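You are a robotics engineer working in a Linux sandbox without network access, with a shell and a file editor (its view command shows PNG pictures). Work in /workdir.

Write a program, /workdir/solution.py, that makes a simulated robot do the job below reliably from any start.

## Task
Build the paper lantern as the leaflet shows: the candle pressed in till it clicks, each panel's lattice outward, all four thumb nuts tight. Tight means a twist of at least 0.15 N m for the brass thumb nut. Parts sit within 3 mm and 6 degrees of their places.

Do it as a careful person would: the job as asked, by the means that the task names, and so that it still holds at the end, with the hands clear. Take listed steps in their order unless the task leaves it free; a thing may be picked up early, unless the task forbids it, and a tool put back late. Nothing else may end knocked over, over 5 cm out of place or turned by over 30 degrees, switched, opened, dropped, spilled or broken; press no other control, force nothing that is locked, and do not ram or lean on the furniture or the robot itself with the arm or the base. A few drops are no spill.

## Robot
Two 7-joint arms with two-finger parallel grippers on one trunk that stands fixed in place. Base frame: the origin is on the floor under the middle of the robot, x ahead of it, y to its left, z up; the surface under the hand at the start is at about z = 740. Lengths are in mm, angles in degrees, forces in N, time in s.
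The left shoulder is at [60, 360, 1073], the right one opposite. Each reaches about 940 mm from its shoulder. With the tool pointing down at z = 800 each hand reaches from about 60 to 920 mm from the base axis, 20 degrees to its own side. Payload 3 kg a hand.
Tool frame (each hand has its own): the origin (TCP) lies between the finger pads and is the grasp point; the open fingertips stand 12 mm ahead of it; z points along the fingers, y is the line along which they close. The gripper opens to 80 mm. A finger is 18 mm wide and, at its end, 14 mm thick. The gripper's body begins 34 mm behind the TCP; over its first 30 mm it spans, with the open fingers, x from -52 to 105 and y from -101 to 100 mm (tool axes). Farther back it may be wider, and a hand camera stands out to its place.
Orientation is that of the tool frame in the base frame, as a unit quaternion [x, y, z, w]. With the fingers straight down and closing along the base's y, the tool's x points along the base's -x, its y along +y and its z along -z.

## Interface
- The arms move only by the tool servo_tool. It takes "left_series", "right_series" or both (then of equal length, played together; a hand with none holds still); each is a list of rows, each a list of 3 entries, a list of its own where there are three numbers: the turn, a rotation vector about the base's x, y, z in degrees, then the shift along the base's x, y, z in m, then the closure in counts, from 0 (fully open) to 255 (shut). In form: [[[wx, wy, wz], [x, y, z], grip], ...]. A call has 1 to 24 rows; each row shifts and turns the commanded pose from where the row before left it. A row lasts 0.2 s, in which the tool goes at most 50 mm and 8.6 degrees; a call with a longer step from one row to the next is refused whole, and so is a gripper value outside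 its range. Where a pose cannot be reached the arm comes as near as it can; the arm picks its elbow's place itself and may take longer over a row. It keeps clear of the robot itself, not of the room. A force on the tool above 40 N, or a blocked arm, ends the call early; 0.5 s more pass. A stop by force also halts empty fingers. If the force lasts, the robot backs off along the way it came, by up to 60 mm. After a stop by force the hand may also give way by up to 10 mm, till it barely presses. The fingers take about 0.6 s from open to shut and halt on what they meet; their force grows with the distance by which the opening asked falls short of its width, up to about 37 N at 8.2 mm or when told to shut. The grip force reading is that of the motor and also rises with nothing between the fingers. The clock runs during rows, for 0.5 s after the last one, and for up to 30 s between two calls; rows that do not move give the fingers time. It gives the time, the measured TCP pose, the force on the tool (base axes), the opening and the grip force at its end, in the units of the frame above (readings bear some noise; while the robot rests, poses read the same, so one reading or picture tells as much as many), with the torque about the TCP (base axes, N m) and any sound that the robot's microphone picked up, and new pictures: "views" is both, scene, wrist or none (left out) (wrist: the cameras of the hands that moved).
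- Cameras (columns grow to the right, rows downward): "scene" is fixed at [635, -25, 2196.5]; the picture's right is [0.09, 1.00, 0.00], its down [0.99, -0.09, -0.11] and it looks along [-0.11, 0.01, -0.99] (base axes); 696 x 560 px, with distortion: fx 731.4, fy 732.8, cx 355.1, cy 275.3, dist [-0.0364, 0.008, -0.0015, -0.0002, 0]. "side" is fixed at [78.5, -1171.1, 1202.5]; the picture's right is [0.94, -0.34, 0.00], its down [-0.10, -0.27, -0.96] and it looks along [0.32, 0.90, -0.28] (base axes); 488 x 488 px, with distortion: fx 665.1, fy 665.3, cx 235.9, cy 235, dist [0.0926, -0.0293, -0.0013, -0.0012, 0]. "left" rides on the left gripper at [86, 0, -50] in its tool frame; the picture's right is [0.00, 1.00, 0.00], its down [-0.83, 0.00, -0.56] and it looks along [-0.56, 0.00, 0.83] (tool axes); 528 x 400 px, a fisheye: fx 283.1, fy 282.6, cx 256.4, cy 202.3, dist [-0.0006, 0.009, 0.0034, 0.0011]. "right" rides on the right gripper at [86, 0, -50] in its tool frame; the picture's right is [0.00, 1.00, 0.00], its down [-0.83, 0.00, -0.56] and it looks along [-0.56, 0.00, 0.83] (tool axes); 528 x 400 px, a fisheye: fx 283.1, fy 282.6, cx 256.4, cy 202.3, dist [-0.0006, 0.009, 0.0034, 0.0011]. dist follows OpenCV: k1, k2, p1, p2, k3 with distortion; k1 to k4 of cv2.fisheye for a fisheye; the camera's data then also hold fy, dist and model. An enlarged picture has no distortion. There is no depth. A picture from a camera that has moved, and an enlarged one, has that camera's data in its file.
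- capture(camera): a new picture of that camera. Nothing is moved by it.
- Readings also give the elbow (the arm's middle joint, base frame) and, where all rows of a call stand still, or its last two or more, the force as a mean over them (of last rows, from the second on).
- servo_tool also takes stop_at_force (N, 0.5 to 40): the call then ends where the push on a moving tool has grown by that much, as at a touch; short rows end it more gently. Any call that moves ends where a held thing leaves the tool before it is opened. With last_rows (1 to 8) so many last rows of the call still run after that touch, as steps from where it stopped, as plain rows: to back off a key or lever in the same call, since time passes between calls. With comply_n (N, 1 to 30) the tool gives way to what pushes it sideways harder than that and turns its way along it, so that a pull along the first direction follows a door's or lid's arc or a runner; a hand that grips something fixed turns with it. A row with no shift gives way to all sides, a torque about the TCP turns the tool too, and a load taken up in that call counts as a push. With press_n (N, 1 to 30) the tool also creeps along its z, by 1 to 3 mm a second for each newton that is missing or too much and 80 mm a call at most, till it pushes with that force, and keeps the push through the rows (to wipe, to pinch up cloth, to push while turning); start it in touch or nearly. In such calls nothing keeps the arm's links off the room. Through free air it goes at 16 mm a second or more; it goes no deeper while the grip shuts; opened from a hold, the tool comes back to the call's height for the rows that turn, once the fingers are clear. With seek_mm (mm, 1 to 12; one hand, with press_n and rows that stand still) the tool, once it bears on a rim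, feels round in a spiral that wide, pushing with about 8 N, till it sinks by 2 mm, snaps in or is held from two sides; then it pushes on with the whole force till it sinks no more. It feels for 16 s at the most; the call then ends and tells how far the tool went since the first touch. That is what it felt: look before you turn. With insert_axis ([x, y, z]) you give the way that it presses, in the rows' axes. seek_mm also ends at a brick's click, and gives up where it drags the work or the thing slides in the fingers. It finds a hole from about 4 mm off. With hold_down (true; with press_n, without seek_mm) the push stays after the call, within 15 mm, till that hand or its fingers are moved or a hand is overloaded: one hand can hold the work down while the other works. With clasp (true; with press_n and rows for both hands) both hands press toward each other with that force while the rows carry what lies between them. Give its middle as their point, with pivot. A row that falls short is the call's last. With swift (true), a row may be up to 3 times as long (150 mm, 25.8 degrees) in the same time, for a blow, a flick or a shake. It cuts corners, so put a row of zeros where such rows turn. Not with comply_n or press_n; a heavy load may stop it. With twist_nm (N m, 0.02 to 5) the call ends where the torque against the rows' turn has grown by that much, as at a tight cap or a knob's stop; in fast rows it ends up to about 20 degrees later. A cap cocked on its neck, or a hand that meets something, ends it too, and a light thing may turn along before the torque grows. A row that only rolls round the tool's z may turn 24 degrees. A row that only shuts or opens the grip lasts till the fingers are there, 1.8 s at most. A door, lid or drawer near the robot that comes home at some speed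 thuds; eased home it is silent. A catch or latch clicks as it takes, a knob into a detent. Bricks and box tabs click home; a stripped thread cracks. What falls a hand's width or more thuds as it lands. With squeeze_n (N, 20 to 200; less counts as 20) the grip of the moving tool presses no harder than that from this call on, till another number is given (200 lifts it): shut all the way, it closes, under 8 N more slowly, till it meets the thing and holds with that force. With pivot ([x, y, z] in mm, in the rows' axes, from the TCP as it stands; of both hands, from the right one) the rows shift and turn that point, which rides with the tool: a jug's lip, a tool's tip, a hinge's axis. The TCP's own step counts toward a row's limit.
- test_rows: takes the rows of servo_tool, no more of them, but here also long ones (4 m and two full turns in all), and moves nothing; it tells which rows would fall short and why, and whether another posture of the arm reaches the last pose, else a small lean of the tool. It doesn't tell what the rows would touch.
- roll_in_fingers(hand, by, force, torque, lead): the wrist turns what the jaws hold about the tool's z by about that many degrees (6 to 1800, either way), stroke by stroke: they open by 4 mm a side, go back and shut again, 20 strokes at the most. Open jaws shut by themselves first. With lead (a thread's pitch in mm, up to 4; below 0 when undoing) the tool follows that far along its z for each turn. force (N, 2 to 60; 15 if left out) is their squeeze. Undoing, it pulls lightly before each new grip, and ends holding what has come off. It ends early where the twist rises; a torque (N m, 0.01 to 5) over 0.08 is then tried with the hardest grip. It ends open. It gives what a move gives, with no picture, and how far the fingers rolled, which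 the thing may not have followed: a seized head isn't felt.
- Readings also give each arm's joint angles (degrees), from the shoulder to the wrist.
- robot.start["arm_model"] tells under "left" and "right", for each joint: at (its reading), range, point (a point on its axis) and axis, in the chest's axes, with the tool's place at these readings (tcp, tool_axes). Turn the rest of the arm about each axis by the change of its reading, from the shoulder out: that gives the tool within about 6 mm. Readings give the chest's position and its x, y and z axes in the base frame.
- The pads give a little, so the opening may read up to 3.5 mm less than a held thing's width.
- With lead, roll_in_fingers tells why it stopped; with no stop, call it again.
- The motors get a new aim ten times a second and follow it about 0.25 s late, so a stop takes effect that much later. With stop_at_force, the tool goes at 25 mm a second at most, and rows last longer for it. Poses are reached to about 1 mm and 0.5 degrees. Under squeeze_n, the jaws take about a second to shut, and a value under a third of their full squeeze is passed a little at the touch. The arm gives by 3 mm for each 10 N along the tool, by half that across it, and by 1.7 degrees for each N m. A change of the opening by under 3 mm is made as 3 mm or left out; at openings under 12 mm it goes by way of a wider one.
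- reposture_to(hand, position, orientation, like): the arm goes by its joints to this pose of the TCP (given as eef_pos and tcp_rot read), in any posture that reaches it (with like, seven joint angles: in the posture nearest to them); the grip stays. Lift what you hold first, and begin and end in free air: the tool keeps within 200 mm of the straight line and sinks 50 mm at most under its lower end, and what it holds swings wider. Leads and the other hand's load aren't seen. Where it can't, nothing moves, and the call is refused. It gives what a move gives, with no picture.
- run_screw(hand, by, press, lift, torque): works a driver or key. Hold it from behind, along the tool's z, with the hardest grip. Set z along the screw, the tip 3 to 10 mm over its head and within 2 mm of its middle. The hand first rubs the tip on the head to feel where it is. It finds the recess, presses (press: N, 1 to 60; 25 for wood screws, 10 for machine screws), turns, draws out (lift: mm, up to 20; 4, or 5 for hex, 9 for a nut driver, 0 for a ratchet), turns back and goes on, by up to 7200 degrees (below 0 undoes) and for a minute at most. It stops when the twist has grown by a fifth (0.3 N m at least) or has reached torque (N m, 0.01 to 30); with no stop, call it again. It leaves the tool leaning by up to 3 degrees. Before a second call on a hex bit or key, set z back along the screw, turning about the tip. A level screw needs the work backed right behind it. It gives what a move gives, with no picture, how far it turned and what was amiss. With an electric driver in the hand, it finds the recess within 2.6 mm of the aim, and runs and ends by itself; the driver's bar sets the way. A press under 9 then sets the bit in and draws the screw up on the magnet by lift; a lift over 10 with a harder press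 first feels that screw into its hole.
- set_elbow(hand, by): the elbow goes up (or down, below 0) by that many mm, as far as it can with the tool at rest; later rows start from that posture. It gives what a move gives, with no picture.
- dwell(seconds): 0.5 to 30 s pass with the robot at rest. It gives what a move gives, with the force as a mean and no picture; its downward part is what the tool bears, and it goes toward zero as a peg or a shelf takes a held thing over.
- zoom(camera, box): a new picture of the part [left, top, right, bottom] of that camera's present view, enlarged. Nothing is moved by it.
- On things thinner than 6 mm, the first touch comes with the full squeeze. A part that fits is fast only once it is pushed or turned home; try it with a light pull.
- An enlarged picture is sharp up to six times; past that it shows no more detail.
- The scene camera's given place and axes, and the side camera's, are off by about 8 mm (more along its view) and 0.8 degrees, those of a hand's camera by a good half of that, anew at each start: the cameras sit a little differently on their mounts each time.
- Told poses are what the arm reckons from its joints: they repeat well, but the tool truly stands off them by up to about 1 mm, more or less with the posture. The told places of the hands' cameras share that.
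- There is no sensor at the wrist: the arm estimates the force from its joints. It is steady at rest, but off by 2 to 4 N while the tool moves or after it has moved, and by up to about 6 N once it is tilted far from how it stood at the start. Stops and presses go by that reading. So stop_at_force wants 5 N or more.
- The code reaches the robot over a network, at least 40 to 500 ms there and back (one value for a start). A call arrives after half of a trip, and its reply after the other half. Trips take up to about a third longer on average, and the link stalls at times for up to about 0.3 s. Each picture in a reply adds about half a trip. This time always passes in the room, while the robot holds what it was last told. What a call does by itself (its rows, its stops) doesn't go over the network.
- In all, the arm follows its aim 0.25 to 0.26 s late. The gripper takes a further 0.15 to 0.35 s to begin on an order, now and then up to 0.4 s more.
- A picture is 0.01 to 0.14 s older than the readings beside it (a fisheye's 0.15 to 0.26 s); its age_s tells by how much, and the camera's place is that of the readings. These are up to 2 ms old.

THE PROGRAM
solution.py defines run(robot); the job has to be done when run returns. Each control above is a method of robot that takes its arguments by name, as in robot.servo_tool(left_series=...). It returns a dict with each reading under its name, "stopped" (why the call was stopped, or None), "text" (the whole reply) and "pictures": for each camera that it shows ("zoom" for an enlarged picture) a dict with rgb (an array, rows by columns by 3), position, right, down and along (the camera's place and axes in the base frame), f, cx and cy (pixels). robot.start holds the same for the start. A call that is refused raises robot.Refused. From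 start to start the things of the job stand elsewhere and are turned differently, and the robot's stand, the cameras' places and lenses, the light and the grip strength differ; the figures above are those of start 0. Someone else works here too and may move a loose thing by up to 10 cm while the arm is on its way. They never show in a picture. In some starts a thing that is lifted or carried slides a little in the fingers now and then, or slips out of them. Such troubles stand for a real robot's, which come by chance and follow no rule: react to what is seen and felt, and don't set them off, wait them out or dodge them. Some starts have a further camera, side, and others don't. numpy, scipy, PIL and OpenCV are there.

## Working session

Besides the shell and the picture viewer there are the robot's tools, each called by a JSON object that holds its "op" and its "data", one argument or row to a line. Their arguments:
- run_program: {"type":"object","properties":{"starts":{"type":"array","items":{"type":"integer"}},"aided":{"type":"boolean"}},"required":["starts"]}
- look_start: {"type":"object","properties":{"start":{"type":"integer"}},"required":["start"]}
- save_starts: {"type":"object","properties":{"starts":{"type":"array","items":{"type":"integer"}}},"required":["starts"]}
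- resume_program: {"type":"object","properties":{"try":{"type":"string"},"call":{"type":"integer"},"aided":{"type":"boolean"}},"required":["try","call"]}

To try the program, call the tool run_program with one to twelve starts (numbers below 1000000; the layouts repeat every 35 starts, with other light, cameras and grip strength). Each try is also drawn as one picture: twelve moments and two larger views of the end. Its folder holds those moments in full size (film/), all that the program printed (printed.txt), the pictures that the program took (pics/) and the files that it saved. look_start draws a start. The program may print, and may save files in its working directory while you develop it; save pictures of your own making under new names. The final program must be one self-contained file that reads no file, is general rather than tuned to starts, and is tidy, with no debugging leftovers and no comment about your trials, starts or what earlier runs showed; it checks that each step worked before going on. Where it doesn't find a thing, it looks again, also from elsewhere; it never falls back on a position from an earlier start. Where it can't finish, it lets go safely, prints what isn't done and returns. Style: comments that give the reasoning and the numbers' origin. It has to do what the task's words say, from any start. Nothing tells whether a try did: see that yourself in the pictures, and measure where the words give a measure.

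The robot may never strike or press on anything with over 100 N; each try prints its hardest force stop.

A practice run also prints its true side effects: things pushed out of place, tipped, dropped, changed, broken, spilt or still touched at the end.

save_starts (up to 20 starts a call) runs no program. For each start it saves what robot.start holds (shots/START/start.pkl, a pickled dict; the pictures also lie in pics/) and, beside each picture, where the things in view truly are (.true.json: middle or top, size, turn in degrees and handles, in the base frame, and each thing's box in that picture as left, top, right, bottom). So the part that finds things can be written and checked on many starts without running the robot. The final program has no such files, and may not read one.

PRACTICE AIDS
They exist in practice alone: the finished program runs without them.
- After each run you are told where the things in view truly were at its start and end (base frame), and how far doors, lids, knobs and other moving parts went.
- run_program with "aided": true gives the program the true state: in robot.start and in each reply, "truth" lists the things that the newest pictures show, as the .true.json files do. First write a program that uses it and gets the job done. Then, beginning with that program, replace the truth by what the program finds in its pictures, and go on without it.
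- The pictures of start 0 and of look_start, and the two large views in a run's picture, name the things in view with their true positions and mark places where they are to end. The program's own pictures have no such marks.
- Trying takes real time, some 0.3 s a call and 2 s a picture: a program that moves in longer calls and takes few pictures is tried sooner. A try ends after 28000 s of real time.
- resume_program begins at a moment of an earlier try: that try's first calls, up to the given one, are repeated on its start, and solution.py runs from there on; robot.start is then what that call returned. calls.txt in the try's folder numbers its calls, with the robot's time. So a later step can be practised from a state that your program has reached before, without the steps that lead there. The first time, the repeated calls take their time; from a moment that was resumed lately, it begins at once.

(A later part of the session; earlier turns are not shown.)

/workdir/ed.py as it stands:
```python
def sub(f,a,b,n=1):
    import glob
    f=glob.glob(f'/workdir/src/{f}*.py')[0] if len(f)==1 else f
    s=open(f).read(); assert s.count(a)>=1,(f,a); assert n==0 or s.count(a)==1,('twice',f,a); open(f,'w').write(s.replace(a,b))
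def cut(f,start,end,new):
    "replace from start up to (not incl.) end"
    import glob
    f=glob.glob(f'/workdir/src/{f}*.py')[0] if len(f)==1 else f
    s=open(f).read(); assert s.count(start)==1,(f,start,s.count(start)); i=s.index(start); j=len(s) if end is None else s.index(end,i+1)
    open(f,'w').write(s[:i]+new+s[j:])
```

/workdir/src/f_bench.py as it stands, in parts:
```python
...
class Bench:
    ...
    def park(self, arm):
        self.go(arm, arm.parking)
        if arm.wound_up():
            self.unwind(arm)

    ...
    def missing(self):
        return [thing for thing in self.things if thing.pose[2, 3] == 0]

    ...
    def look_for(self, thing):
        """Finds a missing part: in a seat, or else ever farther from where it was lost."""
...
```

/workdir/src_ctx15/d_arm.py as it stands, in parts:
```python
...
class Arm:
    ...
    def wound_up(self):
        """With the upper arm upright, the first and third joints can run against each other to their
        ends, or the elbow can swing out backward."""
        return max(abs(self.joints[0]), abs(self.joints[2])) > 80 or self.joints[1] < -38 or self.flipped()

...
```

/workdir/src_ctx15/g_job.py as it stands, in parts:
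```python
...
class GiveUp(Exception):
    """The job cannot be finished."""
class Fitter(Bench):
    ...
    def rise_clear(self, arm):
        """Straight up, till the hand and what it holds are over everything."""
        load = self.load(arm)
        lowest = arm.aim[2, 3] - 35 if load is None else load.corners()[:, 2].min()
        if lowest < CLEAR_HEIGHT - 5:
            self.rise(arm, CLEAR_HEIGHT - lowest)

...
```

```bash
cd /workdir && cat src/d_arm.py
```

```text
# ---------------------------------------------------------------------------------------------
# An arm
# ---------------------------------------------------------------------------------------------

UPPER_ARM, FOREARM = 327.0, 393.0   # from the arm's model
EASY_STRETCH, FULL_STRETCH = 708.0, 716.5   # straight, they make 719
STRIDE = 35.0                       # a row may go 50 mm and 8.6 degrees


class Setback(Exception):
    """A step did not work out; it may be tried again."""


def between(start, end, share):
    result = np.eye(4)
    result[:3, :3] = Rotation.from_rotvec(turn_between(start, end) * share, degrees=True).as_matrix() @ start[:3, :3]
    result[:3, 3] = start[:3, 3] + (end[:3, 3] - start[:3, 3]) * share
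    return result


def line(start, end, step=STRIDE):
    """The poses on the straight way, one for each row."""
    count = int(max(np.linalg.norm(end[:3, 3] - start[:3, 3]) / step, np.linalg.norm(turn_between(start, end)) / 8)) + 1
    return [between(start, end, (k + 1) / count) for k in range(count)]


class Arm:
    def __init__(self, robot, name):
        self.robot, self.name = robot, name
        self.side = 1 if name == "left" else -1
        self.shoulder = np.array([60.0, 360.0 * self.side, 1073.0])
        self.parking = tool(400, 560 * self.side, 1120)      # out of the other arm's way and of its camera's sight
        self.hand = Thing("hand", np.eye(4), solids=[])      # holds what the fingers hold
        self.mount = Thing("camera", MOUNT, solids=[])
        self.balance = self.lens = None
        self.own_view = self.tips = None                     # a picture of the fingertips, and their model
        self.closure = 0
        self.longest = EASY_STRETCH
        self.fork_radius = 50.5
        self.clicked = False                                 # whether a click has been heard yet
        self.stuck = False                                   # whether it has fallen short in its present posture
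        self.read(robot.start)
        self.easy_posture = self.joints
        # Rows count from the pose last commanded, and the joints stick by up to 0.5 mm short of
        # that, so the commanded pose is kept apart from the measured one.
        self.aim = self.hand.pose

    def read(self, reply):
        measured = pose(*reply[self.name + "_eef_pos"])
        measured[:3, :3] = Rotation.from_quat(reply[self.name + "_tcp_rot"]).as_matrix()
        self.hand.pose = measured
        self.opening = reply[self.name + "_opening"]
        self.squeeze = reply[self.name + "_finger_force"]
        self.torque = np.array(reply[self.name + "_ft_torque"])
        self.joints = list(reply[self.name + "_joint angles"])
        self.clicked |= "snap" in (reply.get("heard") or "")
        self.reply = reply

    def rows(self, path, start):
        return {self.name + "_series": [
            [turn_between(a, b).tolist(), ((b[:3, 3] - a[:3, 3]) / 1000).tolist(), self.closure]
            for a, b in zip([start, *path], path)]}

    def follow(self, path, **options):
        """Goes through these poses; gives why it was stopped, or None."""
        for first in range(0, len(path), 24):
            part = path[first:first + 24]
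            self.read(self.robot.servo_tool(**self.rows(part, self.aim), **options))
            if self.reply["stopped"]:
                self.aim = self.hand.pose
                if "forearm" in self.reply["stopped"]:   # it needs more room than was reckoned
                    self.fork_radius = min(self.fork_radius + 10, 82)
                return self.reply["stopped"]
            self.aim = part[-1]
        return None

    def move(self, target, step=STRIDE, **options):
        return self.follow(line(self.aim, target, step), **options)

    def travel(self, path):
        """Along a way that is meant to be free, till the arm is at rest."""
        stopped = self.follow([*path, path[-1]])
        if stopped:
            raise Setback(f"the {self.name} arm was stopped on its way: {stopped}")
        if np.linalg.norm(self.hand.pose[:3, 3] - self.aim[:3, 3]) > 8:
            self.aim, self.stuck = self.hand.pose, True
            raise Setback(f"the {self.name} arm fell short of its goal")

    def steer_to(self, target, point=(0, 0, 0), tolerance=0.35):
        """Brings a point that rides with the tool over its place at the target pose. The joints
        stick short of their aim, so the aim is shifted by most of what is still missing."""
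        lag = self.aim[:3, 3] - self.hand.pose[:3, 3]
        aim = pose(*lag) @ target
        for _ in range(6):
            stopped = self.follow([*line(self.aim, aim, 10), aim])
            if stopped:
                raise Setback(f"the {self.name} arm was stopped while it lined up: {stopped}")
            miss = apply(target, point) - apply(self.hand.pose, point)
            if np.linalg.norm(miss[:2]) < tolerance:
                break
            aim = pose(*0.7 * miss.clip(-3, 3)) @ aim
        if np.linalg.norm(miss) > 5:
            self.aim, self.stuck = self.hand.pose, True
            raise Setback(f"the {self.name} arm fell short while it lined up")

    def feel_along(self, shift, force, last=14.0):
        """Moves by this much or till it pushes with that force; tells whether it does. A stop comes
        0.25 s late, which adds 20 N at full speed, so the last mm are taken at 10 mm a second."""
        end = pose(*shift) @ self.aim
        near = between(self.aim, end, max(0.0, 1 - last / max(np.linalg.norm(shift), 1)))
        return self.follow(line(self.aim, near, 5) + line(near, end, 2), stop_at_force=force) is not None

    def sink_to(self, target, force, last=14.0):
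        """Straight down to the target's height or till it pushes with that force; gives how far
        over the target it ended."""
        self.feel_along((0, 0, target[2, 3] - self.hand.pose[2, 3]), force, last)
        return self.hand.pose[2, 3] - target[2, 3]

    def open_to(self, width, **options):
        """The fingers may be so late to begin that the call ends before they are there."""
        self.closure = int(round(255 * (1 - width / 80)))
        for _ in range(3):
            self.follow([self.aim], **options)
            if abs(self.opening - width) < 3.2 or (self.opening > width and self.squeeze > 15):
                break

    def roll(self, by, torque):
        """Turns a nut down its thread of 1 mm; gives why that ended early, if it did. The fingers end open."""
        self.read(self.robot.roll_in_fingers(hand=self.name, by=by, force=15, torque=torque, lead=1.0))
        self.aim, self.closure = self.hand.pose, int(255 * (1 - self.opening / 80))
        return self.reply["stopped"] or ""

    def flipped(self):
        """With the tool along the forearm the wrist can turn over; rows then run it into its ends."""
        return abs(self.joints[4]) > 100

    def wound_up(self):
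        """With the upper arm upright, the first and third joints can run against each other to their
        ends, or the elbow can swing out backward."""
        return max(abs(self.joints[0]), abs(self.joints[2])) > 80 or self.joints[1] < -38 or self.flipped()

    def reposture(self, T):
        """The robot may not find a way at its first go; nothing has moved then."""
        for _ in range(6):
            with suppress(self.robot.Refused):
                self.read(self.robot.reposture_to(hand=self.name, position=T[:3, 3].tolist(), like=self.easy_posture,
                                                  orientation=Rotation.from_matrix(T[:3, :3]).as_quat().tolist()))
                self.aim, self.stuck = self.hand.pose, False
                return
        raise Setback(f"the {self.name} arm finds no way to a better posture")

    def twist_in_steps(self, steps):
        """Turns clockwise in small steps; gives the mean twist against that. The estimate of the
        torque and the wrist's give of 1.7 degrees per N m both tell it, each to about 0.08 N m at
        a time. The pads creep, so it is read right after each step; the first takes up the play."""
        readings = []
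        for _ in range(steps):
            self.follow([turned(self.aim, -4)])
            readings.append((self.torque[2], turn_between(self.aim, self.hand.pose)[2] / 1.7))
        return np.mean(readings[1:])

    def outward(self, T):
        return unit(T[:2, 3] - self.shoulder[:2])

    def heading(self, T):
        return np.degrees(np.arctan2(*self.outward(T)[::-1]))

    def wrist_turn(self, T):
        """About what the last joint reads at this pose: the tool's yaw against the arm's heading."""
        return (self.side * (tool_yaw(T) - self.heading(T)) + 225) % 360 - 225

    def wrist(self, T):
        """It lies 207 mm behind the TCP and from there 88 mm across the tool, toward the shoulder."""
        behind = T[:3, 3] - 207 * T[:3, 2]
        inward = self.shoulder - behind
        return behind + 88 * unit(inward - (inward @ T[:3, 2]) * T[:3, 2])

    def stretch(self, T):
        return np.linalg.norm(self.wrist(T) - self.shoulder)

    def wrist_bend(self, T):
        """About what the last joint but one reads: by how much the forearm points farther out than the tool."""
        wrist, toward_elbow = self.forearm(T, 1.0)
        return np.degrees(np.arcsin(toward_elbow @ unit(wrist - apply(T, (0, 0, -207)))))

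    def reaches(self, T):
        """The last joint turns from -209 to 119 degrees, the one before down to -33; some of that is spared."""
        return 230 < self.stretch(T) < self.longest + 1 and -198 < self.wrist_turn(T) < 108 and self.wrist_bend(T) > -22

    def pulled_in(self, T):
        """The pose moved toward the shoulder as far as it takes to be in reach."""
        return pose(*-1.1 * max(self.stretch(T) - self.longest + 2, 0) * self.outward(T)) @ T

    def forearm(self, T, share=0.7):
        """From the wrist toward the elbow, which is taken to stand at this share of its full height."""
        wrist = self.wrist(T)
        span, back = np.linalg.norm(self.shoulder - wrist), unit(self.shoulder - wrist)
        rise = share * np.arccos(min(1.0, (FOREARM ** 2 + span ** 2 - UPPER_ARM ** 2) / (2 * FOREARM * span)))
        return wrist, np.cos(rise) * back + np.sin(rise) * unit(np.array([0, 0, 1]) - back[2] * back)

    def fork(self, T):
        """The forearm holds the wrist from the robot's inner side: the middles of balls that make up
        that bulge. The arm picks its elbow's place itself, which swings them round the tool."""
        behind = T[:3, 3] - 207 * T[:3, 2]
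        back = unit(self.wrist(T) - behind)
        inner = self.side * np.cross(back, T[:3, 2])
        swung = np.outer(np.exp(1j * np.radians([5, -10, -25])), [88, 88 + 40j, 88 + 80j]).ravel()
        return behind + np.outer(swung.real, back) + np.outer(swung.imag, inner)

    def across(self, start, end, bulge):
        """A way that turns the last joint within its range and bulges by this much (x, y)."""
        first = self.wrist_turn(start)
        if distance(start, self.aim) < 1:   # near the joint's ends only its reading tells which of them it is
            first += 360 * round((self.joints[6] - first) / 360)
        turn = self.side * (self.wrist_turn(end) - first) + self.heading(end) - self.heading(start)
        unturned = turned(end, -turn)
        count = 1 + int(max((np.linalg.norm(end[:3, 3] - start[:3, 3]) + 3 * np.linalg.norm(bulge)) / STRIDE,
                            (abs(turn) + np.linalg.norm(turn_between(start, unturned))) / 8))
        way = []
        for share in np.arange(1, count + 1) / count:
            T = turned(between(start, unturned, share), turn * share)
            way.append(pose(*bulge * np.sin(np.pi * share)) @ T)
        return way

    def lookout(self, point, turn, height, short=86.0, lean=0.0):
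        """The tool at this wrist turn and height, its camera that far short of the point."""
        yaw, leaning = self.heading(pose(*point)) + self.side * turn, tool(0, 0, 0, 0, lean)
        return self.pulled_in(pose(*point[:2], height, yaw) @ pose(-(leaning @ MOUNT)[0, 3] - short) @ leaning)

    def would_follow(self, *legs):
        """The robot's own word on a way. It takes 24 rows and two full turns, so it is told every
        few poses of each leg, and the leg's end."""
        step = max(3, 1 + sum(map(len, legs)) // (24 - len(legs)))
        path = [T for leg in legs for T in leg[::-step][::-1]]
        turns = np.cumsum([np.linalg.norm(turn_between(a, b)) for a, b in zip([self.aim, *path], path)])
        verdict = self.robot.test_rows(**self.rows(path[:np.searchsorted(turns, 700)], self.aim))
        return not any("fall short" in key for key in verdict)

    def view(self, picture):
        if self.balance is None:
            self.balance, self.lens = colour_balance(picture), Lens(picture)
        view = View(picture, self.mount, self.balance, hand_solids(self.opening))
        self.hand.pose = view.tool   # the camera's data tell it with more digits
        return view

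    def look(self):
        return self.view(self.robot.capture(camera=self.name)["pictures"][self.name])

    def zoom(self, points, margin=8):
        """An enlarged picture of these points, or the wide one if they fill most of it."""
        lens = self.lens
        pixels = lens.project(apply(inverse(self.hand.pose @ self.mount.pose), points))
        pixels = np.clip(pixels, 0, lens.size)
        half = np.maximum(np.ptp(pixels, axis=0) / 2 + margin, 36)
        if (half > 0.42 * lens.size).any():
            return self.look()
        middle = np.clip((pixels.min(0) + pixels.max(0)) / 2, half, lens.size - half)
        part = [int(v) for v in (*(middle - half), *(middle + half))]
        return self.view(self.robot.zoom(camera=self.name, box=part)["pictures"]["zoom"])
```

```bash
cd /workdir && grep -h -B12 "left the tool" runs/0[456]*_start*/log.txt | grep -E "> lower|> put|STOP.*left the tool" | grep -B1 STOP | grep -v '^--' | sed 's/  */ /g' | cut -c1-120 | paste - - | awk '{print $4,$5,$6,$7,$8}' | cut -c1-90 | sort | uniq -c | sort -rn | head -50
```

```text
      4 stopped in row 5 (right
      2 stopped in row 6 (right
      2 stopped in row 5 (left
      2 stopped in row 4 (right
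      2 stopped in row 11 (right
      1 stopped in row 9 (right
      1 stopped in row 7 (right
      1 stopped in row 7 (left
      1 stopped in row 4 (left
      1 stopped in row 3 (right
      1 stopped in row 23 (left
      1 stopped in row 20 (right
      1 stopped in row 17 (left
      1 stopped in row 16 (left
      1 stopped in row 14 (right
      1 stopped in row 10 (right
      1 lower right panel(529.5 132.9 773.2|-79.0
      1 lower right nut(695.1 -409.5 764.3|-13.3
      1 lower right nut(472.1 43.1 1100.5|94.5
      1 lower right candle(556.1 -148.7 782.1|81.7
      1 lower right candle(396.9 -441.3 779.3|18.2
      1 lower right base(629.4 -56.2 763.4|-4.2
      1 lower left frame(656.7 457.7 764.7|6.6
```

```bash
cd /workdir && cat src/i_lantern.py; sed -n 370,392p src/g_job.py
```

```text
# ---------------------------------------------------------------------------------------------
# The leaflet's steps
# ---------------------------------------------------------------------------------------------

CANDLE_SEAT = 32.5   # the cup's floor, over the table
FRAME_SEAT = BASE_TOP + POST_LENGTH
NUT_SEAT = FRAME_SEAT + FRAME_THICKNESS
TIGHT = 0.15         # N m, as the task asks
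ROLLED_TIGHT = 0.25  # where rolling is to stop


class Detour(Exception):
    """A part has been moved or turned to where it can be taken; the step begins anew."""


class Lantern(Scooper):
    def __init__(self, robot):
        super().__init__(robot)
        self.fitted, self.strokes_left = [], 4

    def loose(self, kind):
        return [thing for thing in self.of_kind(kind) if thing not in self.fitted]

    def fit_part(self, things, places):
        """Takes one of these parts to a vacant place; gives the arm, which still holds it, the part and its seat."""
        kind = things[0].kind
        try:
            arm, thing, seat = self.take(things, GRIPS[kind], self.vacant(kind, places, self.base))
        except NoWay:
            self.rearrange(things)
            raise Detour from None
        try:
            self.put(arm, thing, seat)
        except Misfit:
            for post in self.posts_at(seat) if kind != "nut" else []:
                self.straighten(post)
            raise
        return arm, thing, seat

    def straighten(self, post):
        """A post that has been pushed aside can stay wedged in its socket, at a lean of 3 to 5 degrees.
        Fingers that shut on its stud, one way and then across, bring it upright."""
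        post.settle()
        arm = self.use(self.nearest_arm(post.pose))
        arm.open_to(40)
        on_stud = [post.pose @ tool(0, 0, POST_LENGTH + 16, yaw) for yaw in (0, 90, 180, 270)]
        for target in sorted(on_stud, key=lambda T: abs(arm.wrist_turn(T) + 45))[:2]:
            self.go(arm, raised(target, 35))
            arm.steer_to(raised(target, 22), tolerance=0.6)
            arm.sink_to(target, 6)
            arm.open_to(0)
            arm.open_to(40)
            self.rise(arm, 35)

    def rearrange(self, things):
        """Brings one of these parts a step nearer to where and how it can be taken for fitting."""
        kind = things[0].kind
        upright = [thing for thing in things if tilt_of(thing.pose) < 45]
        if (self.count("post") and distance(self.base.pose, self.work_spot) > 40
                and all(thing.holder or distance(thing.pose, self.work_spot) > 190 for thing in things)):
            self.drag(self.base, (self.work_spot - self.base.pose)[:3, 3])
        elif kind in ("post", "panel"):
            for thing in things:   # how they lean is measured anew on the next approach
                thing.settle()
            raise NoWay(f"no grip takes the {kind} to its place")
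        else:
            try:
                if kind == "nut" and not upright:
                    self.tip_up(things[0])
                else:
                    self.move_aside(upright or things[:1])
            except NoWay:
                self.draw_lantern_off((upright or things)[0])

    def finish(self, arm, thing, seat):
        """Lets go. A picture, from here or else from another side, then has to show the part in its
        seat, well within the task's 3 mm and 6 degrees. A nut goes where its stud leans."""
        self.release(arm, thing, seat)
        for turn in (None, -60, 40):
            if turn == 40:   # the lantern may have been shifted
                self.find_again(arm, self.base)
            if turn is not None:
                self.go(arm, arm.lookout(thing.middle(), turn, 1020, 120))
            if (self.inspect(arm, thing) and distance(thing.pose, seat.pose) < (5 if thing.kind == "nut" else 2.5)
                    and np.linalg.norm(turn_between(thing.pose, seat.pose)) < 5):
                self.fitted.append(thing)
                return
        self.miss(thing)
        raise Setback(f"the {thing.kind} is not seen in its place")

    def clear_work_spot(self, kinds, radius):
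        """Moves such parts away that lie this near to it; gives one that can't be moved, if any."""
        for thing in self.things:
            if thing.kind in kinds and distance(thing.pose, self.work_spot) < radius + 20 * (thing.kind == "candle"):
                try:
                    self.move_aside([thing])
                except NoWay:
                    return thing
        return None

    def place_base(self):
        """The base is carried to where there is room to build on it."""
        stuck = []
        while not stuck or stuck[-1] is not None:
            self.work_spot = self.choose_work_spot(stuck)
            stuck.append(self.clear_work_spot(("nut", "candle"), 125))
            if stuck[-1] in stuck[:-1]:
                raise Setback("there is no room for the lantern")
        arm, *_ = self.carry([self.base], GRIPS["base"], lambda arm, thing: [Seat(self.work_spot)])
        if not self.inspect(arm, self.base):
            self.find_again(arm, self.base)
        for arm in sorted(self.arms, key=lambda other: other is not arm):
            self.calibrate(self.use(arm))
        self.fitted.append(self.base)
        self.clear_work_spot(("nut",), 175)   # beside the finished lantern the hand would have no room

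    def fit_candle(self):
        candle, = self.of_kind("candle")
        if tilt_of(candle.pose) > 45:
            arm = self.use(self.nearest_arm(candle.pose))
            # From right over its middle both ends are in sight, if the hand leans back; far away,
            # the camera gets there with the hand turned round.
            turns = (0, -90, 80) if distance(candle.pose, pose(*arm.shoulder)) < 700 else (-180, -140, -195)
            turn = self.look_over(arm, candle, wick_turn, [(turn, 975, 0, -15) for turn in turns])
            candle.pose = candle.pose @ pose(z=CANDLE_LENGTH / 2, roll=turn) @ pose(z=-CANDLE_LENGTH / 2)
        if candle.holder is None:
            arm, _, seat = self.fit_part([candle], [pose(z=CANDLE_SEAT, yaw=yaw) for yaw in ALL_ROUND])
            self.release(arm, candle, seat)
        self.press_candle(self.use(self.nearest_arm(candle.pose)), candle)

    def press_candle(self, arm, candle):
        """With the fingertips, which stay apart for the wick, harder each time till it clicks."""
        arm.open_to(10)
        self.go(arm, arm.lookout(candle.middle(), 0, TABLE + CANDLE_SEAT + CANDLE_LENGTH + 50))
        if not self.inspect(arm, candle):
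            self.miss(candle)
            raise Setback("the candle is not seen in its cup")
        if not any(other.clicked for other in self.arms):
            top = apply(candle.pose, (0, 0, CANDLE_LENGTH))
            touch = tool(*top[:2], top[2] + 12, tool_yaw(arm.aim))
            arm.steer_to(raised(touch, 10), tolerance=1)
            for force, slow in ((18, 30), (26, 30), (34, 30), (34, 0)):
                if not arm.clicked:
                    arm.sink_to(raised(touch, -16), force, slow)
            self.rise(arm, 50)
            if not arm.clicked:
                raise Setback("the candle did not click")
        candle.settle()
        self.fitted.append(candle)

    def stand_post_up(self, post):
        """Into any hole and any way round, from where it is then taken like the others."""
        stand, = self.of_kind("post stand")
        holes = self.vacant("post", [place @ pose(yaw=90 * k) for place in POST_HOLES for k in range(4)], stand)
        sockets = self.vacant("post", [pose(PITCH * i, PITCH * j, BASE_TOP, 90 * k) for i, j in CORNERS for k in range(4)], self.base)
        try:
            self.carry([post], UPRIGHTING, lambda *args: holes(*args) + sockets(*args))
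        except NoWay:
            self.move_aside([post], UPRIGHTING)

    def standing(self, kind, stand_up):
        """The posts or panels that stand ready. One that has fallen is stood up first, as it may lie
        in the way. If it can't be got at, the others go before it, which may make room."""
        ready = [thing for thing in self.loose(kind) if thing.holder]
        for thing in self.loose(kind):
            if thing not in ready:
                try:
                    stand_up(thing)
                except NoWay:
                    if ready and not thing.aloft:
                        continue
                    self.draw_lantern_off(thing)
                raise Detour
        return ready

    def fit_post(self):
        places = [pose(PITCH * i, PITCH * j, BASE_TOP, np.degrees(np.arctan2(-j, -i)) - 45) for i, j in CORNERS]
        posts = self.standing("post", self.stand_post_up)
        for nut in self.of_kind("nut") if len(self.loose("post")) == 1 else []:   # with the stand empty, there is most room
            if self.strokes_left and self.access(nut) < 3:
                self.strokes_left -= 1
                with suppress(NoWay):
                    self.rake(nut, *posts)
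                    raise Detour
        self.finish(*self.fit_part(posts, places))

    def sort_out_panels(self):
        """Sees which face of each panel bears the lattice, from before the stand."""
        stand, *panels = self.group(self.of_kind("panel stand")[0])
        arm = self.use(self.nearest_arm(stand.pose))
        self.go(arm, arm.lookout(stand.middle(), 0, 1050, 240))
        view = arm.zoom(np.concatenate([thing.corners() for thing in panels or [stand]]))
        seen = self.measure([view], stand)
        # A view is judged with the poses that were measured in it.
        turns = [lattice_turn([view], panel, self.things) if seen else None for panel in panels]
        for panel, turn in zip(panels, turns):
            if turn is None:
                turn = self.look_over(arm, panel, lattice_turn, [(turn, 1020, 200) for turn in (-50, 50, -100)])
            panel.turn_round(turn)
        self.panels_sorted = True

    def fit_panel(self):
        panels = self.standing("panel", self.stand_panel_up)
        if not self.panels_sorted:
            self.sort_out_panels()
        self.finish(*self.fit_part(panels, [pose(yaw=90 * k) @ pose(0, -PITCH, BASE_TOP) for k in range(4)]))

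    def fit_frame(self):
        self.finish(*self.fit_part(self.loose("frame"), [pose(z=FRAME_SEAT, yaw=90 * k) for k in range(4)]))

    def fit_nut(self):
        """A nut that has caught its thread is never lifted again: it would pull the post out."""
        if not self.loose("nut"):
            self.overview = self.look_around()
            self.add(Thing("nut", pose(z=TABLE)))
        nut = next((nut for nut in self.loose("nut") if nut.holder is self.base), None)
        if nut is None:
            places = [pose(PITCH * i, PITCH * j, NUT_SEAT, yaw) for i, j in CORNERS for yaw in (0, 120, 240)]
            arm, nut, seat = self.fit_part(self.loose("nut"), places)
            nut.sit(seat)
        else:
            arm, seat = self.use(self.nearest_arm(nut.pose)), Seat(nut.home, self.base)
            over = tool(*nut.pose[:2, 3], TABLE + NUT_SEAT + 40, arm.heading(nut.pose))
            arm.open_to(40)
            self.go(arm, over)
            arm.sink_to(raised(over, -20), 6)
        self.tighten(arm, nut)
        self.finish(arm, nut, seat)

    def tighten(self, arm, nut):
        """The nut stands five turns over the frame, and the fingers slip a little as they roll it.
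        Rolling doesn't feel a nut that is tight already, so the twist is measured whenever it may be."""
        for turns in range(2, 16, 2):
            stopped = arm.roll(720, ROLLED_TIGHT)
            if "nothing" in stopped:
                self.miss(nut)
                raise Lost("the nut has left its stud")
            self.centre_on(arm, nut, max(6.5 - turns, 0))
            if (stopped or turns >= 6) and self.bears_twist(arm, nut):
                return
        raise Setback("the nut doesn't get tight")

    def centre_on(self, arm, nut, height):
        """The hand drifts as it rolls, may shift the lantern, and may end half a turn round. This
        brings it back over the nut, which should be about that high over the frame, down to where
        the nut will end, and to where the last joint has room for a stroke."""
        frame, = self.of_kind("frame")
        nut.place = raised(pose(*nut.place[:2, 3], NUT_SEAT), height)
        start = self.base.place, nut.place
        unknowns = [(self.base, (1.5, 1.5, 0, 0, 0, 0.3)), (nut, (1, 1, 2, 0, 0, 0))]
        if fit([arm.zoom(nut.corners(), 30)], unknowns, self.things, 5, [nut, frame])[0] < SEEN:
            self.base.place, nut.place = start
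        target = tool(*nut.pose[:2, 3], TABLE + NUT_SEAT + 16, arm.heading(nut.pose) + 40 - 45 * arm.side)
        arm.open_to(self.grip.opening)
        arm.travel(arm.across(arm.aim, target, np.zeros(2)))
        arm.steer_to(target, tolerance=0.6)

    def bears_twist(self, arm, nut):
        """Turns the nut on with the hardest grip, under which the pads slip at about 0.3 N m. The
        joints' own friction is taken out by the same turn in the air. A loose nut reads 0.05 N m
        or less; in between, it is tried again."""
        for count in range(4):
            if count:
                self.centre_on(arm, nut, 0)
            in_air = arm.twist_in_steps(7)
            arm.open_to(0, squeeze_n=200)
            twist = arm.twist_in_steps(11) - in_air
            arm.open_to(self.grip.opening)
            if not 0.06 < twist < TIGHT:
                break
        return twist >= TIGHT

    def build(self):
        self.attempt(self.survey, lambda: self.surveyed, 3)
        self.attempt(self.make_way, lambda: self.way_made, 4)
        for kind, count, step in (("base", 1, self.place_base), ("candle", 1, self.fit_candle),
                                  ("post", 4, self.fit_post), ("panel", 4, self.fit_panel),
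                                  ("frame", 1, self.fit_frame), ("nut", 4, self.fit_nut)):
            self.attempt(step, lambda: self.count(kind) == count, 3 * count + 6)

    def count(self, kind):
        return sum(thing.kind == kind for thing in self.fitted)

    def attempt(self, step, done, tries):
        while not done():
            if tries <= 0:
                raise GiveUp("a step failed again and again")
            try:
                self.free_hands()
                step()
            except Detour:
                tries -= 0.25
            except (Setback, self.robot.Refused) as setback:
                print("Setback:", setback)
                tries -= 1

    def free_hands(self):
        """After a setback: finds what has been dropped, puts back what is held, and rises clear."""
        for arm in self.arms:
            thing = self.load(arm)
            if thing is not None and not self.holds(arm):
                self.miss(thing)
                arm.open_to(self.grip.opening)
            elif thing is not None:
                self.rise_clear(arm)
                self.put(arm, thing, self.origin)
                self.release(arm, thing, self.origin)
            elif arm.closure == 255:
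                arm.open_to(min(arm.opening + 14, 80))
            self.rise_clear(arm)
            if arm.wound_up():
                self.park(arm)
        for thing in self.missing():
            if not self.look_for(thing):
                raise GiveUp(f"the {thing.kind} that has fallen is not to be seen")

    def let_go(self, arm):
        """What is still held is lowered onto a free patch of the table and left there."""
        thing = self.load(arm)
        if thing is not None and self.holds(arm):
            self.rise_clear(arm)
            edge, low, tall = self.clearance(thing)
            reach = np.linalg.norm(GRID - arm.shoulder[:2], axis=-1)
            merit = np.min([edge, low, tall - 40, reach - 300, 750 - reach], 0)
            self.go(arm, pose(*GRID[np.unravel_index(merit.argmax(), merit.shape)] - thing.middle()[:2]) @ arm.aim)
            arm.sink_to(raised(arm.aim, TABLE - 5 - thing.corners()[:, 2].min()), 6)
            arm.open_to(self.grip.opening)
        if thing is not None:
            thing.hand_to(None)

    def leave(self):
        for arm in self.arms:
            try:
                self.let_go(arm)
                self.rise_clear(arm)
                self.park(arm)
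            except (Setback, self.robot.Refused) as setback:
                print("Setback:", setback)

    def report(self):
        missing = [f"{count - self.count(kind)} of {count} {name}" for kind, count, name in
                   (("candle", 1, "candle"), ("post", 4, "posts"), ("panel", 4, "panels"), ("frame", 1, "top frame"),
                    ("nut", 4, "thumb nuts")) if self.count(kind) < count]
        print("Not done, left to fit: " + ", ".join(missing) if missing else "The lantern is built.")


def run(robot):
    lantern = Lantern(robot)
    try:
        lantern.build()
    except (GiveUp, Setback, robot.Refused) as reason:
        print("Giving up:", reason)
    lantern.leave()
    lantern.report()
        if kind == "candle" and gap > NEARLY_HOME[kind] and not arm.clicked:
            gap = left(16)   # its chamfer guides it in; if it has only slid in the fingers, this may click it in
        elif 4 < gap < ENTERED.get(kind, 0):   # but it rubs
            gap = left(10)
        if kind == "candle" and arm.clicked:
            return True
        if kind in ON_THE_RIM and ON_THE_RIM[kind][0] < gap < ON_THE_RIM[kind][1] and self.holds(arm):
            gap = self.feel_around(arm, thing, left)
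        return gap < NEARLY_HOME[kind]

    def feel_around(self, arm, thing, left):
        """Tries a part all round, in steps so small that they do no harm if it has entered after all."""
        start, axes = arm.aim, pose(yaw=tool_yaw(arm.aim))[:3, :2]
        for step in ((-1.5, 0), (1.5, 0), (0, 1.5), (0, -1.5), (0, 0)):
            arm.travel([raised(arm.aim, 2.5), raised(pose(*axes @ step) @ start, 2.5)])
            gap = left(12 if thing.kind == "candle" else 6)
            if gap < ON_THE_RIM[thing.kind][0]:
                break
        return gap

    def holds(self, arm):
        """A post that has slid may hang by its stud."""
        least = 2.5 if self.load(arm).kind == "post" else self.grip.width - 3.5
```

```bash
cd /workdir && python3 - <<'E'
from ed import *
sub('i','''            self.rise_clear(arm)
            if arm.wound_up():
                self.park(arm)
        for thing in self.missing():
            if not self.look_for(thing):
                raise GiveUp(f"the {thing.kind} that has fallen is not to be seen")
''','''            self.rise_clear(arm)
        self.ease_arms()
        for thing in self.missing():
            if not self.look_for(thing):
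                raise GiveUp(f"the {thing.kind} that has fallen is not to be seen")
            self.ease_arms()

    def ease_arms(self):
        """While the hands are empty: unwinding an arm takes it high up, and its load with it."""
        for arm in self.arms:
            if arm.wound_up():
                self.park(arm)
''')
E
n=$(grep -n "not seen in the fingers" runs/066_start128/log.txt | head -1 | cut -d: -f1); sed -n "$((n-22)),$((n+75))p" runs/066_start128/log.txt | sed 's/  */ /g' | cut -c1-170
```

```text
 259 478 steer 1 miss [-0.64 -0.92 0.61] lag [ 0.06 -2.1 0.64] q7 -101.4 -91 stretch 332
 260 481 sink_to left (389.2 195.5 1018.1|61.9 -0.2 179.9) 6 => 0.76
 261 481 fit 1 panel:0.99 base:0.94 post:0.87 post:0.38 post:0.97 post:0.80 | base(0.2 -0.2 -0.4|0.0 0.0 0.0) post(-0.1 -0.7 -0.4|-0.7 0.0 0.0) post(0.5 0.2 -0.4|0.2 -0.2
 261 481 line_up left panel(382.5 182.6 905.7|-118.2 -0.2 -0.1) seat(382.4 182.2 770.0|-118.0 0.0 0.0) => True True
 267 487 steer 6 miss [0.51 0.39 0.11] lag [ 0.57 -1.72 0.64] q7 -100.6 -91 stretch 320
 268 489 touch stopped in row 6 ( F [1.5, -1.8, 1.0] T [0.37, -0.05, -0.02] o 4.3
 268 489 sink_to left (389.1 195.0 879.1|62.0 -0.2 179.9) 6 => 121.76
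 269 491 touch stopped in row 9 ( F [3.8, -0.8, 3.3] T [0.18, 0.24, -0.03] o 4.3
 269 491 sink_to left (389.1 195.0 879.1|62.0 -0.2 179.9) 10 => 89.56
 270 494 lower => False
 270 494 > lower left panel(381.5 182.9 925.7|-117.9 0.2 -0.4) seat(382.4 182.2 770.0|-118.0 0.0 0.0) 0 0 True
 273 496 fit 2 panel:0.29 | panel(0.1 -0.1 -0.0|-0.0 -0.1 -0.0) f273_13
 273 496 fit 2 panel:0.32 | panel(17.2 0.1 -4.4|-0.1 -8.3 0.2) f273_14
 273 496 fit 2 panel:0.34 | panel(18.1 1.2 0.2|-0.1 -8.5 0.7) f273_15
 273 496 fit 2 panel:0.34 | panel(15.1 1.3 4.1|-0.1 -6.8 0.8) f273_16
 273 496 fit 2 panel:0.34 | panel(-0.1 0.1 2.7|-0.2 0.8 0.3) f273_17
 273 496 fit 2 panel:0.27 | panel(-0.8 0.7 0.1|-0.0 0.4 0.0) f273_18
 273 496 fit 2 panel:0.37 | panel(-28.7 -0.6 8.3|-0.0 15.7 -0.6) f273_19
 273 496 fit 2 panel:0.40 | panel(-33.6 -0.4 12.7|-0.0 16.6 -0.7) f273_20
 273 496 fit 2 panel:0.41 | panel(-39.2 -0.1 16.9|-0.0 17.6 -0.7) f273_21
 273 496 fit 2 panel:0.28 | panel(-30.2 -0.0 16.0|-0.0 12.2 -0.8) f273_22
 273 496 gauge_load left panel(382.1 62.0 958.9|-117.8 1.1 0.1) => 0.00
 273 496 !! lower the panel is not seen in the fingers
 273 496 > lower left panel(382.1 62.0 958.9|-117.8 1.1 0.1) seat(382.4 182.2 770.0|-118.0 0.0 0.0) 1 0 True
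 275 496 fit 2 panel:0.29 | panel(0.1 0.1 -0.0|-0.0 -0.1 0.0) f275_23
 275 496 fit 2 panel:0.37 | panel(20.4 1.1 -3.3|-0.0 -10.2 0.6) f275_24
 275 496 fit 2 panel:0.36 | panel(-4.6 0.1 -9.5|-0.3 2.1 0.2) f275_25
 275 496 fit 2 panel:0.34 | panel(14.3 1.3 3.9|-0.1 -6.5 0.7) f275_26
 275 496 fit 2 panel:0.34 | panel(-1.4 0.1 3.1|-0.2 1.2 0.3) f275_27
 275 496 fit 2 panel:0.22 | panel(-0.3 0.4 0.0|-0.0 0.2 -0.1) f275_28
 275 496 fit 2 panel:0.48 | panel(-35.0 -0.9 10.9|-0.0 18.9 -0.8) f275_29
 275 496 fit 2 panel:0.44 | panel(-36.9 -0.3 13.3|-0.0 17.8 -0.7) f275_30
 275 496 fit 2 panel:0.35 | panel(-33.7 -0.3 15.1|-0.1 15.1 -0.8) f275_31
 275 496 fit 2 panel:0.40 | panel(-40.7 -0.3 19.8|-0.0 17.0 -0.9) f275_32
 275 496 gauge_load left panel(382.0 62.2 958.8|-117.8 1.1 0.0) => 0.00
 275 496 !! lower the panel is not seen in the fingers
 275 496 > lower left panel(382.0 62.2 958.8|-117.8 1.1 0.0) seat(382.4 182.2 770.0|-118.0 0.0 0.0) -1 0 True
 277 496 fit 2 panel:0.29 | panel(0.1 0.1 -0.0|-0.0 -0.1 0.0) f277_33
 277 496 fit 2 panel:0.38 | panel(20.5 1.3 -3.5|-0.0 -10.3 0.6) f277_34
 277 496 fit 2 panel:0.35 | panel(17.7 1.4 0.3|-0.1 -8.5 0.7) f277_35
 277 496 fit 2 panel:0.36 | panel(15.4 1.4 4.6|-0.1 -7.1 0.8) f277_36
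 277 496 fit 2 panel:0.34 | panel(-0.4 0.2 2.7|-0.2 0.8 0.3) f277_37
 277 496 fit 2 panel:0.22 | panel(-0.3 0.4 0.1|-0.0 0.2 -0.1) f277_38
 277 496 fit 2 panel:0.43 | panel(-4.7 0.7 2.1|-0.1 17.8 -0.0) f277_39
 277 496 fit 2 panel:0.49 | panel(-40.1 -0.3 14.3|0.0 19.3 -0.7) f277_40
 277 496 fit 2 panel:0.34 | panel(-33.9 -0.2 15.1|-0.1 15.1 -0.7) f277_41
 277 496 fit 2 panel:0.30 | panel(-34.8 -0.1 17.7|-0.1 14.3 -0.8) f277_42
 277 496 gauge_load left panel(382.0 62.2 958.8|-117.8 1.1 0.0) => 0.00
 277 496 !! lower the panel is not seen in the fingers
 277 496 > lower left panel(382.0 62.2 958.8|-117.8 1.1 0.0) seat(382.4 182.2 770.0|-118.0 0.0 0.0) 0 1 True
 279 496 fit 2 panel:0.28 | panel(0.1 0.2 -0.0|-0.0 -0.1 0.0) f279_43
 279 496 fit 2 panel:0.35 | panel(16.3 0.6 -2.3|-0.0 -8.5 0.4) f279_44
 279 496 fit 2 panel:0.35 | panel(17.1 1.1 0.2|-0.1 -8.3 0.6) f279_45
 279 496 fit 2 panel:0.34 | panel(13.1 0.8 3.6|-0.1 -5.8 0.5) f279_46
 279 496 fit 2 panel:0.34 | panel(-0.6 0.0 2.8|-0.2 0.9 0.2) f279_47
 279 496 fit 2 panel:0.22 | panel(-0.3 0.4 0.1|-0.0 0.2 -0.1) f279_48
 279 496 fit 2 panel:0.40 | panel(-4.2 0.6 2.2|-0.1 17.7 -0.0) f279_49
 279 496 fit 2 panel:0.40 | panel(-34.2 -0.4 12.6|-0.0 16.7 -0.7) f279_50
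 279 496 fit 2 panel:0.34 | panel(-32.9 -0.2 14.6|-0.1 14.7 -0.7) f279_51
 279 496 fit 2 panel:0.32 | panel(-35.6 -0.2 18.1|-0.1 14.7 -0.9) f279_52
 279 496 gauge_load left panel(382.0 62.2 958.8|-117.8 1.1 0.0) => 0.00
 279 496 !! lower the panel is not seen in the fingers
 279 496 > lower left panel(382.0 62.2 958.8|-117.8 1.1 0.0) seat(382.4 182.2 770.0|-118.0 0.0 0.0) 0 -1 True
 281 496 fit 2 panel:0.28 | panel(0.1 0.1 -0.0|-0.0 -0.1 0.0) f281_53
 281 496 fit 2 panel:0.39 | panel(20.2 1.2 -3.6|-0.0 -9.9 0.6) f281_54
 281 496 fit 2 panel:0.35 | panel(17.4 1.2 0.3|-0.1 -8.4 0.7) f281_55
 281 496 fit 2 panel:0.34 | panel(13.8 1.2 4.1|-0.1 -6.2 0.7) f281_56
 281 496 fit 2 panel:0.34 | panel(-0.4 0.1 2.7|-0.2 0.8 0.3) f281_57
 281 496 fit 2 panel:0.24 | panel(-0.3 0.6 0.0|-0.0 0.2 -0.0) f281_58
 281 496 fit 2 panel:0.36 | panel(-30.1 0.7 9.9|-0.1 15.8 -0.0) f281_59
 281 496 fit 2 panel:0.40 | panel(-34.8 -0.3 12.7|-0.0 17.0 -0.7) f281_60
 281 496 fit 2 panel:0.46 | panel(-41.1 -0.3 17.3|-0.0 18.5 -0.8) f281_61
 281 496 fit 2 panel:0.32 | panel(-38.2 2.1 16.7|-0.1 14.7 0.0) f281_62
 281 496 gauge_load left panel(382.0 62.2 958.8|-117.8 1.1 0.0) => 0.00
 281 496 !! lower the panel is not seen in the fingers
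 281 496 > lower left panel(382.0 62.2 958.8|-117.8 1.1 0.0) seat(742.3 252.5 748.0|-74.5 0.0 0.0) 0 0 False
 284 514 fit 2 panel:0.36 | panel(0.3 0.1 0.0|-0.0 -0.1 0.1) f284_63
 284 514 fit 2 panel:0.42 | panel(14.9 0.4 1.7|-0.0 -7.0 0.2) f284_64
 284 514 fit 2 panel:0.43 | panel(19.5 1.4 1.6|-0.0 -9.3 0.7) f284_65
 284 514 fit 2 panel:1.00 | panel(51.0 0.1 20.6|0.1 -23.6 0.1) 
 284 514 gauge_load left panel(574.0 83.0 942.0|-74.3 -22.6 0.1) => 1.00
 284 514 > square_up left panel(574.0 83.0 942.0|-74.3 -22.6 0.1)
 286 522 touch stopped in row 13 F [-0.6, -1.6, 1.6] T [-0.27, 0.08, 0.1] o 4.3
 286 522 sink_to left (385.3 -173.5 852.9|73.9 -23.8 -179.8) 5 => -0.31
 289 526 shut 4.3 25.0
 292 527 fit 2 panel:0.91 | panel(-1.0 -0.3 -0.2|0.1 0.1 -0.0) 
 295 531 fit 2 panel:0.99 | panel(-0.0 0.1 -0.2|0.2 0.2 -0.0) 
 295 531 gauge_load left panel(622.0 72.4 938.7|-74.5 0.2 0.1) => 0.99
 297 535 fit 1 panel:0.95 panel stand:1.00 panel:0.95 panel:0.88 | panel stand(-0.5 -0.3 -0.2|-0.0 0.0 0.0) 
 297 535 line_up left panel(741.7 253.0 773.7|-74.6 0.2 0.1) seat(741.9 252.9 748.0|-74.5 0.0 0.0) => True True
 303 541 steer 6 miss [-0.34 -0.59 0.93] lag [ 0.53 -0.89 0.01] q7 -54.6 -67 stretch 597
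 304 544 touch stopped in row 12 F [1.8, -2.3, 0.6] T [0.05, 0.23, 0.0] o 4.3
 304 544 sink_to left (738.2 267.0 858.0|105.2 0.3 179.9) 6 => 4.82
 304 544 lower => True
 304 544 > release left panel(742.4 252.5 747.7|-74.5 0.3 0.1) seat(741.9 252.9 748.0|-74.5 0.0 0.0)
 306 547 !! put the panel doesn't go into its place
 306 547 > straighten post(353.7 128.9 770.0|-28.7 0.0 0.0)
 309 553 steer 1 miss [-0.57 0.2 -0.3 ] lag [-0.23 -0.71 -0.1 ] q7 -98.2 -80 stretch 296
```

```bash
cd /workdir && for r in 066_start125 062_start121; do n=$(grep -n "met something on their way to the base" runs/$r/log.txt | head -1 | cut -d: -f1); sed -n "$((n-7)),$((n+12))p" runs/$r/log.txt | sed 's/  */ /g' | cut -c1-250; echo; done; grep -n "base" src/e_plan.py src/a_geometry.py | cut -c1-220; grep -h -i "hardest" runs/066_start125/printed.txt
```

```text
 42 82 choose_work_spot => (510.0 -95.0 740.0|-45.3 0.0 0.0)
 43 82 plan => right base(534.2 -128.1 740.0|-50.2 0.0 0.0) grip(0.0 0.0 42.5|-60.0 0.0 180.0)c0.0 seat(510.0 -95.0 740.0|-45.3 0.0 0.0)
 46 112 fit 1 base:0.94 | base(0.8 -0.4 -0.4|0.0 0.0 0.0) 
 46 112 > grasp right base(534.4 -129.0 740.0|-50.2 0.0 0.0) grip(0.0 0.0 42.5|-60.0 0.0 180.0)c0.0
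 48 117 steer 2 miss [ 0.37 0.43 -0.3 ] lag [ 0.98 -1.13 -0.1 ] q7 -35.3 -44 stretch 444
 49 117 fit 1 base:0.94 | base(0.7 -0.2 -0.4|-0.1 0.0 0.0) 
 50 121 touch stopped in row 8 ( stopped in row 8 (right hand): the force on the tool passed its limit at 40 N (the readings are from after the stop); the commanded pose is now the measured one F [0.4, 0.3, 2.4] T [0.01, -0.06, -0.16] o 57.7
 50 121 !! grasp the fingers met something on their way to the base
 51 125 joints [ 8 3 18 129 -1 48 -43] [-60 -32 25 140 14 70 -43]
 51 125 > place_base 
 51 125 choose_work_spot => (510.0 -95.0 740.0|-45.3 0.0 0.0)
 53 130 plan => left base(534.7 -129.7 740.0|-50.3 0.0 0.0) grip(0.0 0.0 42.5|135.0 0.0 180.0)c0.0 seat(510.0 -95.0 740.0|-45.3 0.0 0.0)
 56 137 fit 1 base:0.99 | base(-2.3 0.8 -0.4|0.6 0.0 0.0) 
 57 137 plan => left base(533.8 -127.4 740.0|-49.6 0.0 0.0) grip(0.0 0.0 42.5|135.0 0.0 180.0)c0.0 seat(510.0 -95.0 740.0|-45.3 0.0 0.0)
 58 140 > grasp left base(533.8 -127.4 740.0|-49.6 0.0 0.0) grip(0.0 0.0 42.5|135.0 0.0 180.0)c0.0
 61 146 steer 3 miss [ 0.29 -0.17 0.6 ] lag [-0.43 -1.74 0.57] q7 -23.4 -49 stretch 596
 62 146 fit 1 base:0.95 | base(-0.3 0.4 -0.2|-0.1 0.0 0.0) 
 64 151 shut 43.1 41.7
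 64 151 grasp => [0. 0. 1.]
 66 152 fit 1 base:0.91 | base(-0.2 0.0 -0.6|0.3 -0.2 0.1) 

 54 118 choose_work_spot => (480.0 40.0 740.0|52.7 0.0 0.0)
 56 123 plan => left base(811.8 35.0 740.0|8.3 0.0 0.0) grip(0.0 0.0 43.8|120.0 10.0 180.0)c1.2 seat(480.0 40.0 740.0|52.7 0.0 0.0)
 59 130 fit 1 base:0.96 | base(-0.6 0.8 -0.9|0.4 0.0 0.0) 
 59 130 > grasp left base(811.0 35.7 740.0|8.7 0.0 0.0) grip(0.0 0.0 43.8|120.0 10.0 180.0)c1.2
 60 134 steer 1 miss [0.05 0.27 0.05] lag [0.68 1.9 0.29] q7 -20.7 -28 stretch 704
 61 134 fit 1 base:0.91 | base(0.0 -0.0 -0.7|-0.0 0.0 0.0) 
 62 136 touch stopped in row 8 ( stopped in row 8 (left hand): the force on the tool passed its limit at 40 N (the readings are from after the stop); the commanded pose is now the measured one F [1.2, 0.0, 1.4] T [-0.14, 0.25, 0.05] o 58.0
 62 136 !! grasp the fingers met something on their way to the base
 63 140 joints [-11 -30 -17 140 -9 70 -23] [ 8 58 30 48 -22 69 -22]
 63 140 > place_base 
 63 140 choose_work_spot => (480.0 40.0 740.0|52.7 0.0 0.0)
 64 140 plan => left base(811.1 35.7 740.0|8.7 0.0 0.0) grip(0.0 0.0 43.8|135.0 10.0 180.0)c1.2 seat(480.0 40.0 740.0|52.7 0.0 0.0)
 67 143 fit 1 base:0.98 | base(-0.2 -0.1 -1.1|0.0 0.0 0.0) 
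 67 143 > grasp left base(810.9 35.6 740.0|8.7 0.0 0.0) grip(0.0 0.0 43.8|135.0 10.0 180.0)c1.2
 68 146 steer 1 miss [ 0.19 -0.25 1.55] lag [ 0.2 -0.25 1.2 ] q7 -4.4 -13 stretch 701
 69 146 fit 1 base:0.93 | base(0.2 0.2 -0.5|-0.0 0.0 0.0) 
 71 151 shut 43.2 34.7
 71 151 grasp => [0. 0. 1.]
 73 152 fit 1 base:0.88 | base(-0.1 -0.2 -1.1|-0.1 0.2 -0.1) 
 73 152 gauge_load left base(811.0 34.8 763.8|8.7 -0.0 -0.1) => 0.88

src/e_plan.py:120:    "base": [grip for lean in both_ways(10, 20)   # by the cup, which is so low that all its height is needed
src/e_plan.py:174:        self.in_lantern = holder is not None and holder.kind == "base"
src/a_geometry.py:56:    """The rotation vector (degrees, base axes) that turns one pose into the other."""
src/a_geometry.py:146:    "base": [box(DARK, 150, 150, (0, BASE_TOP)), drum(BRASS, 44.5, (BASE_TOP, CUP_RIM))]
```

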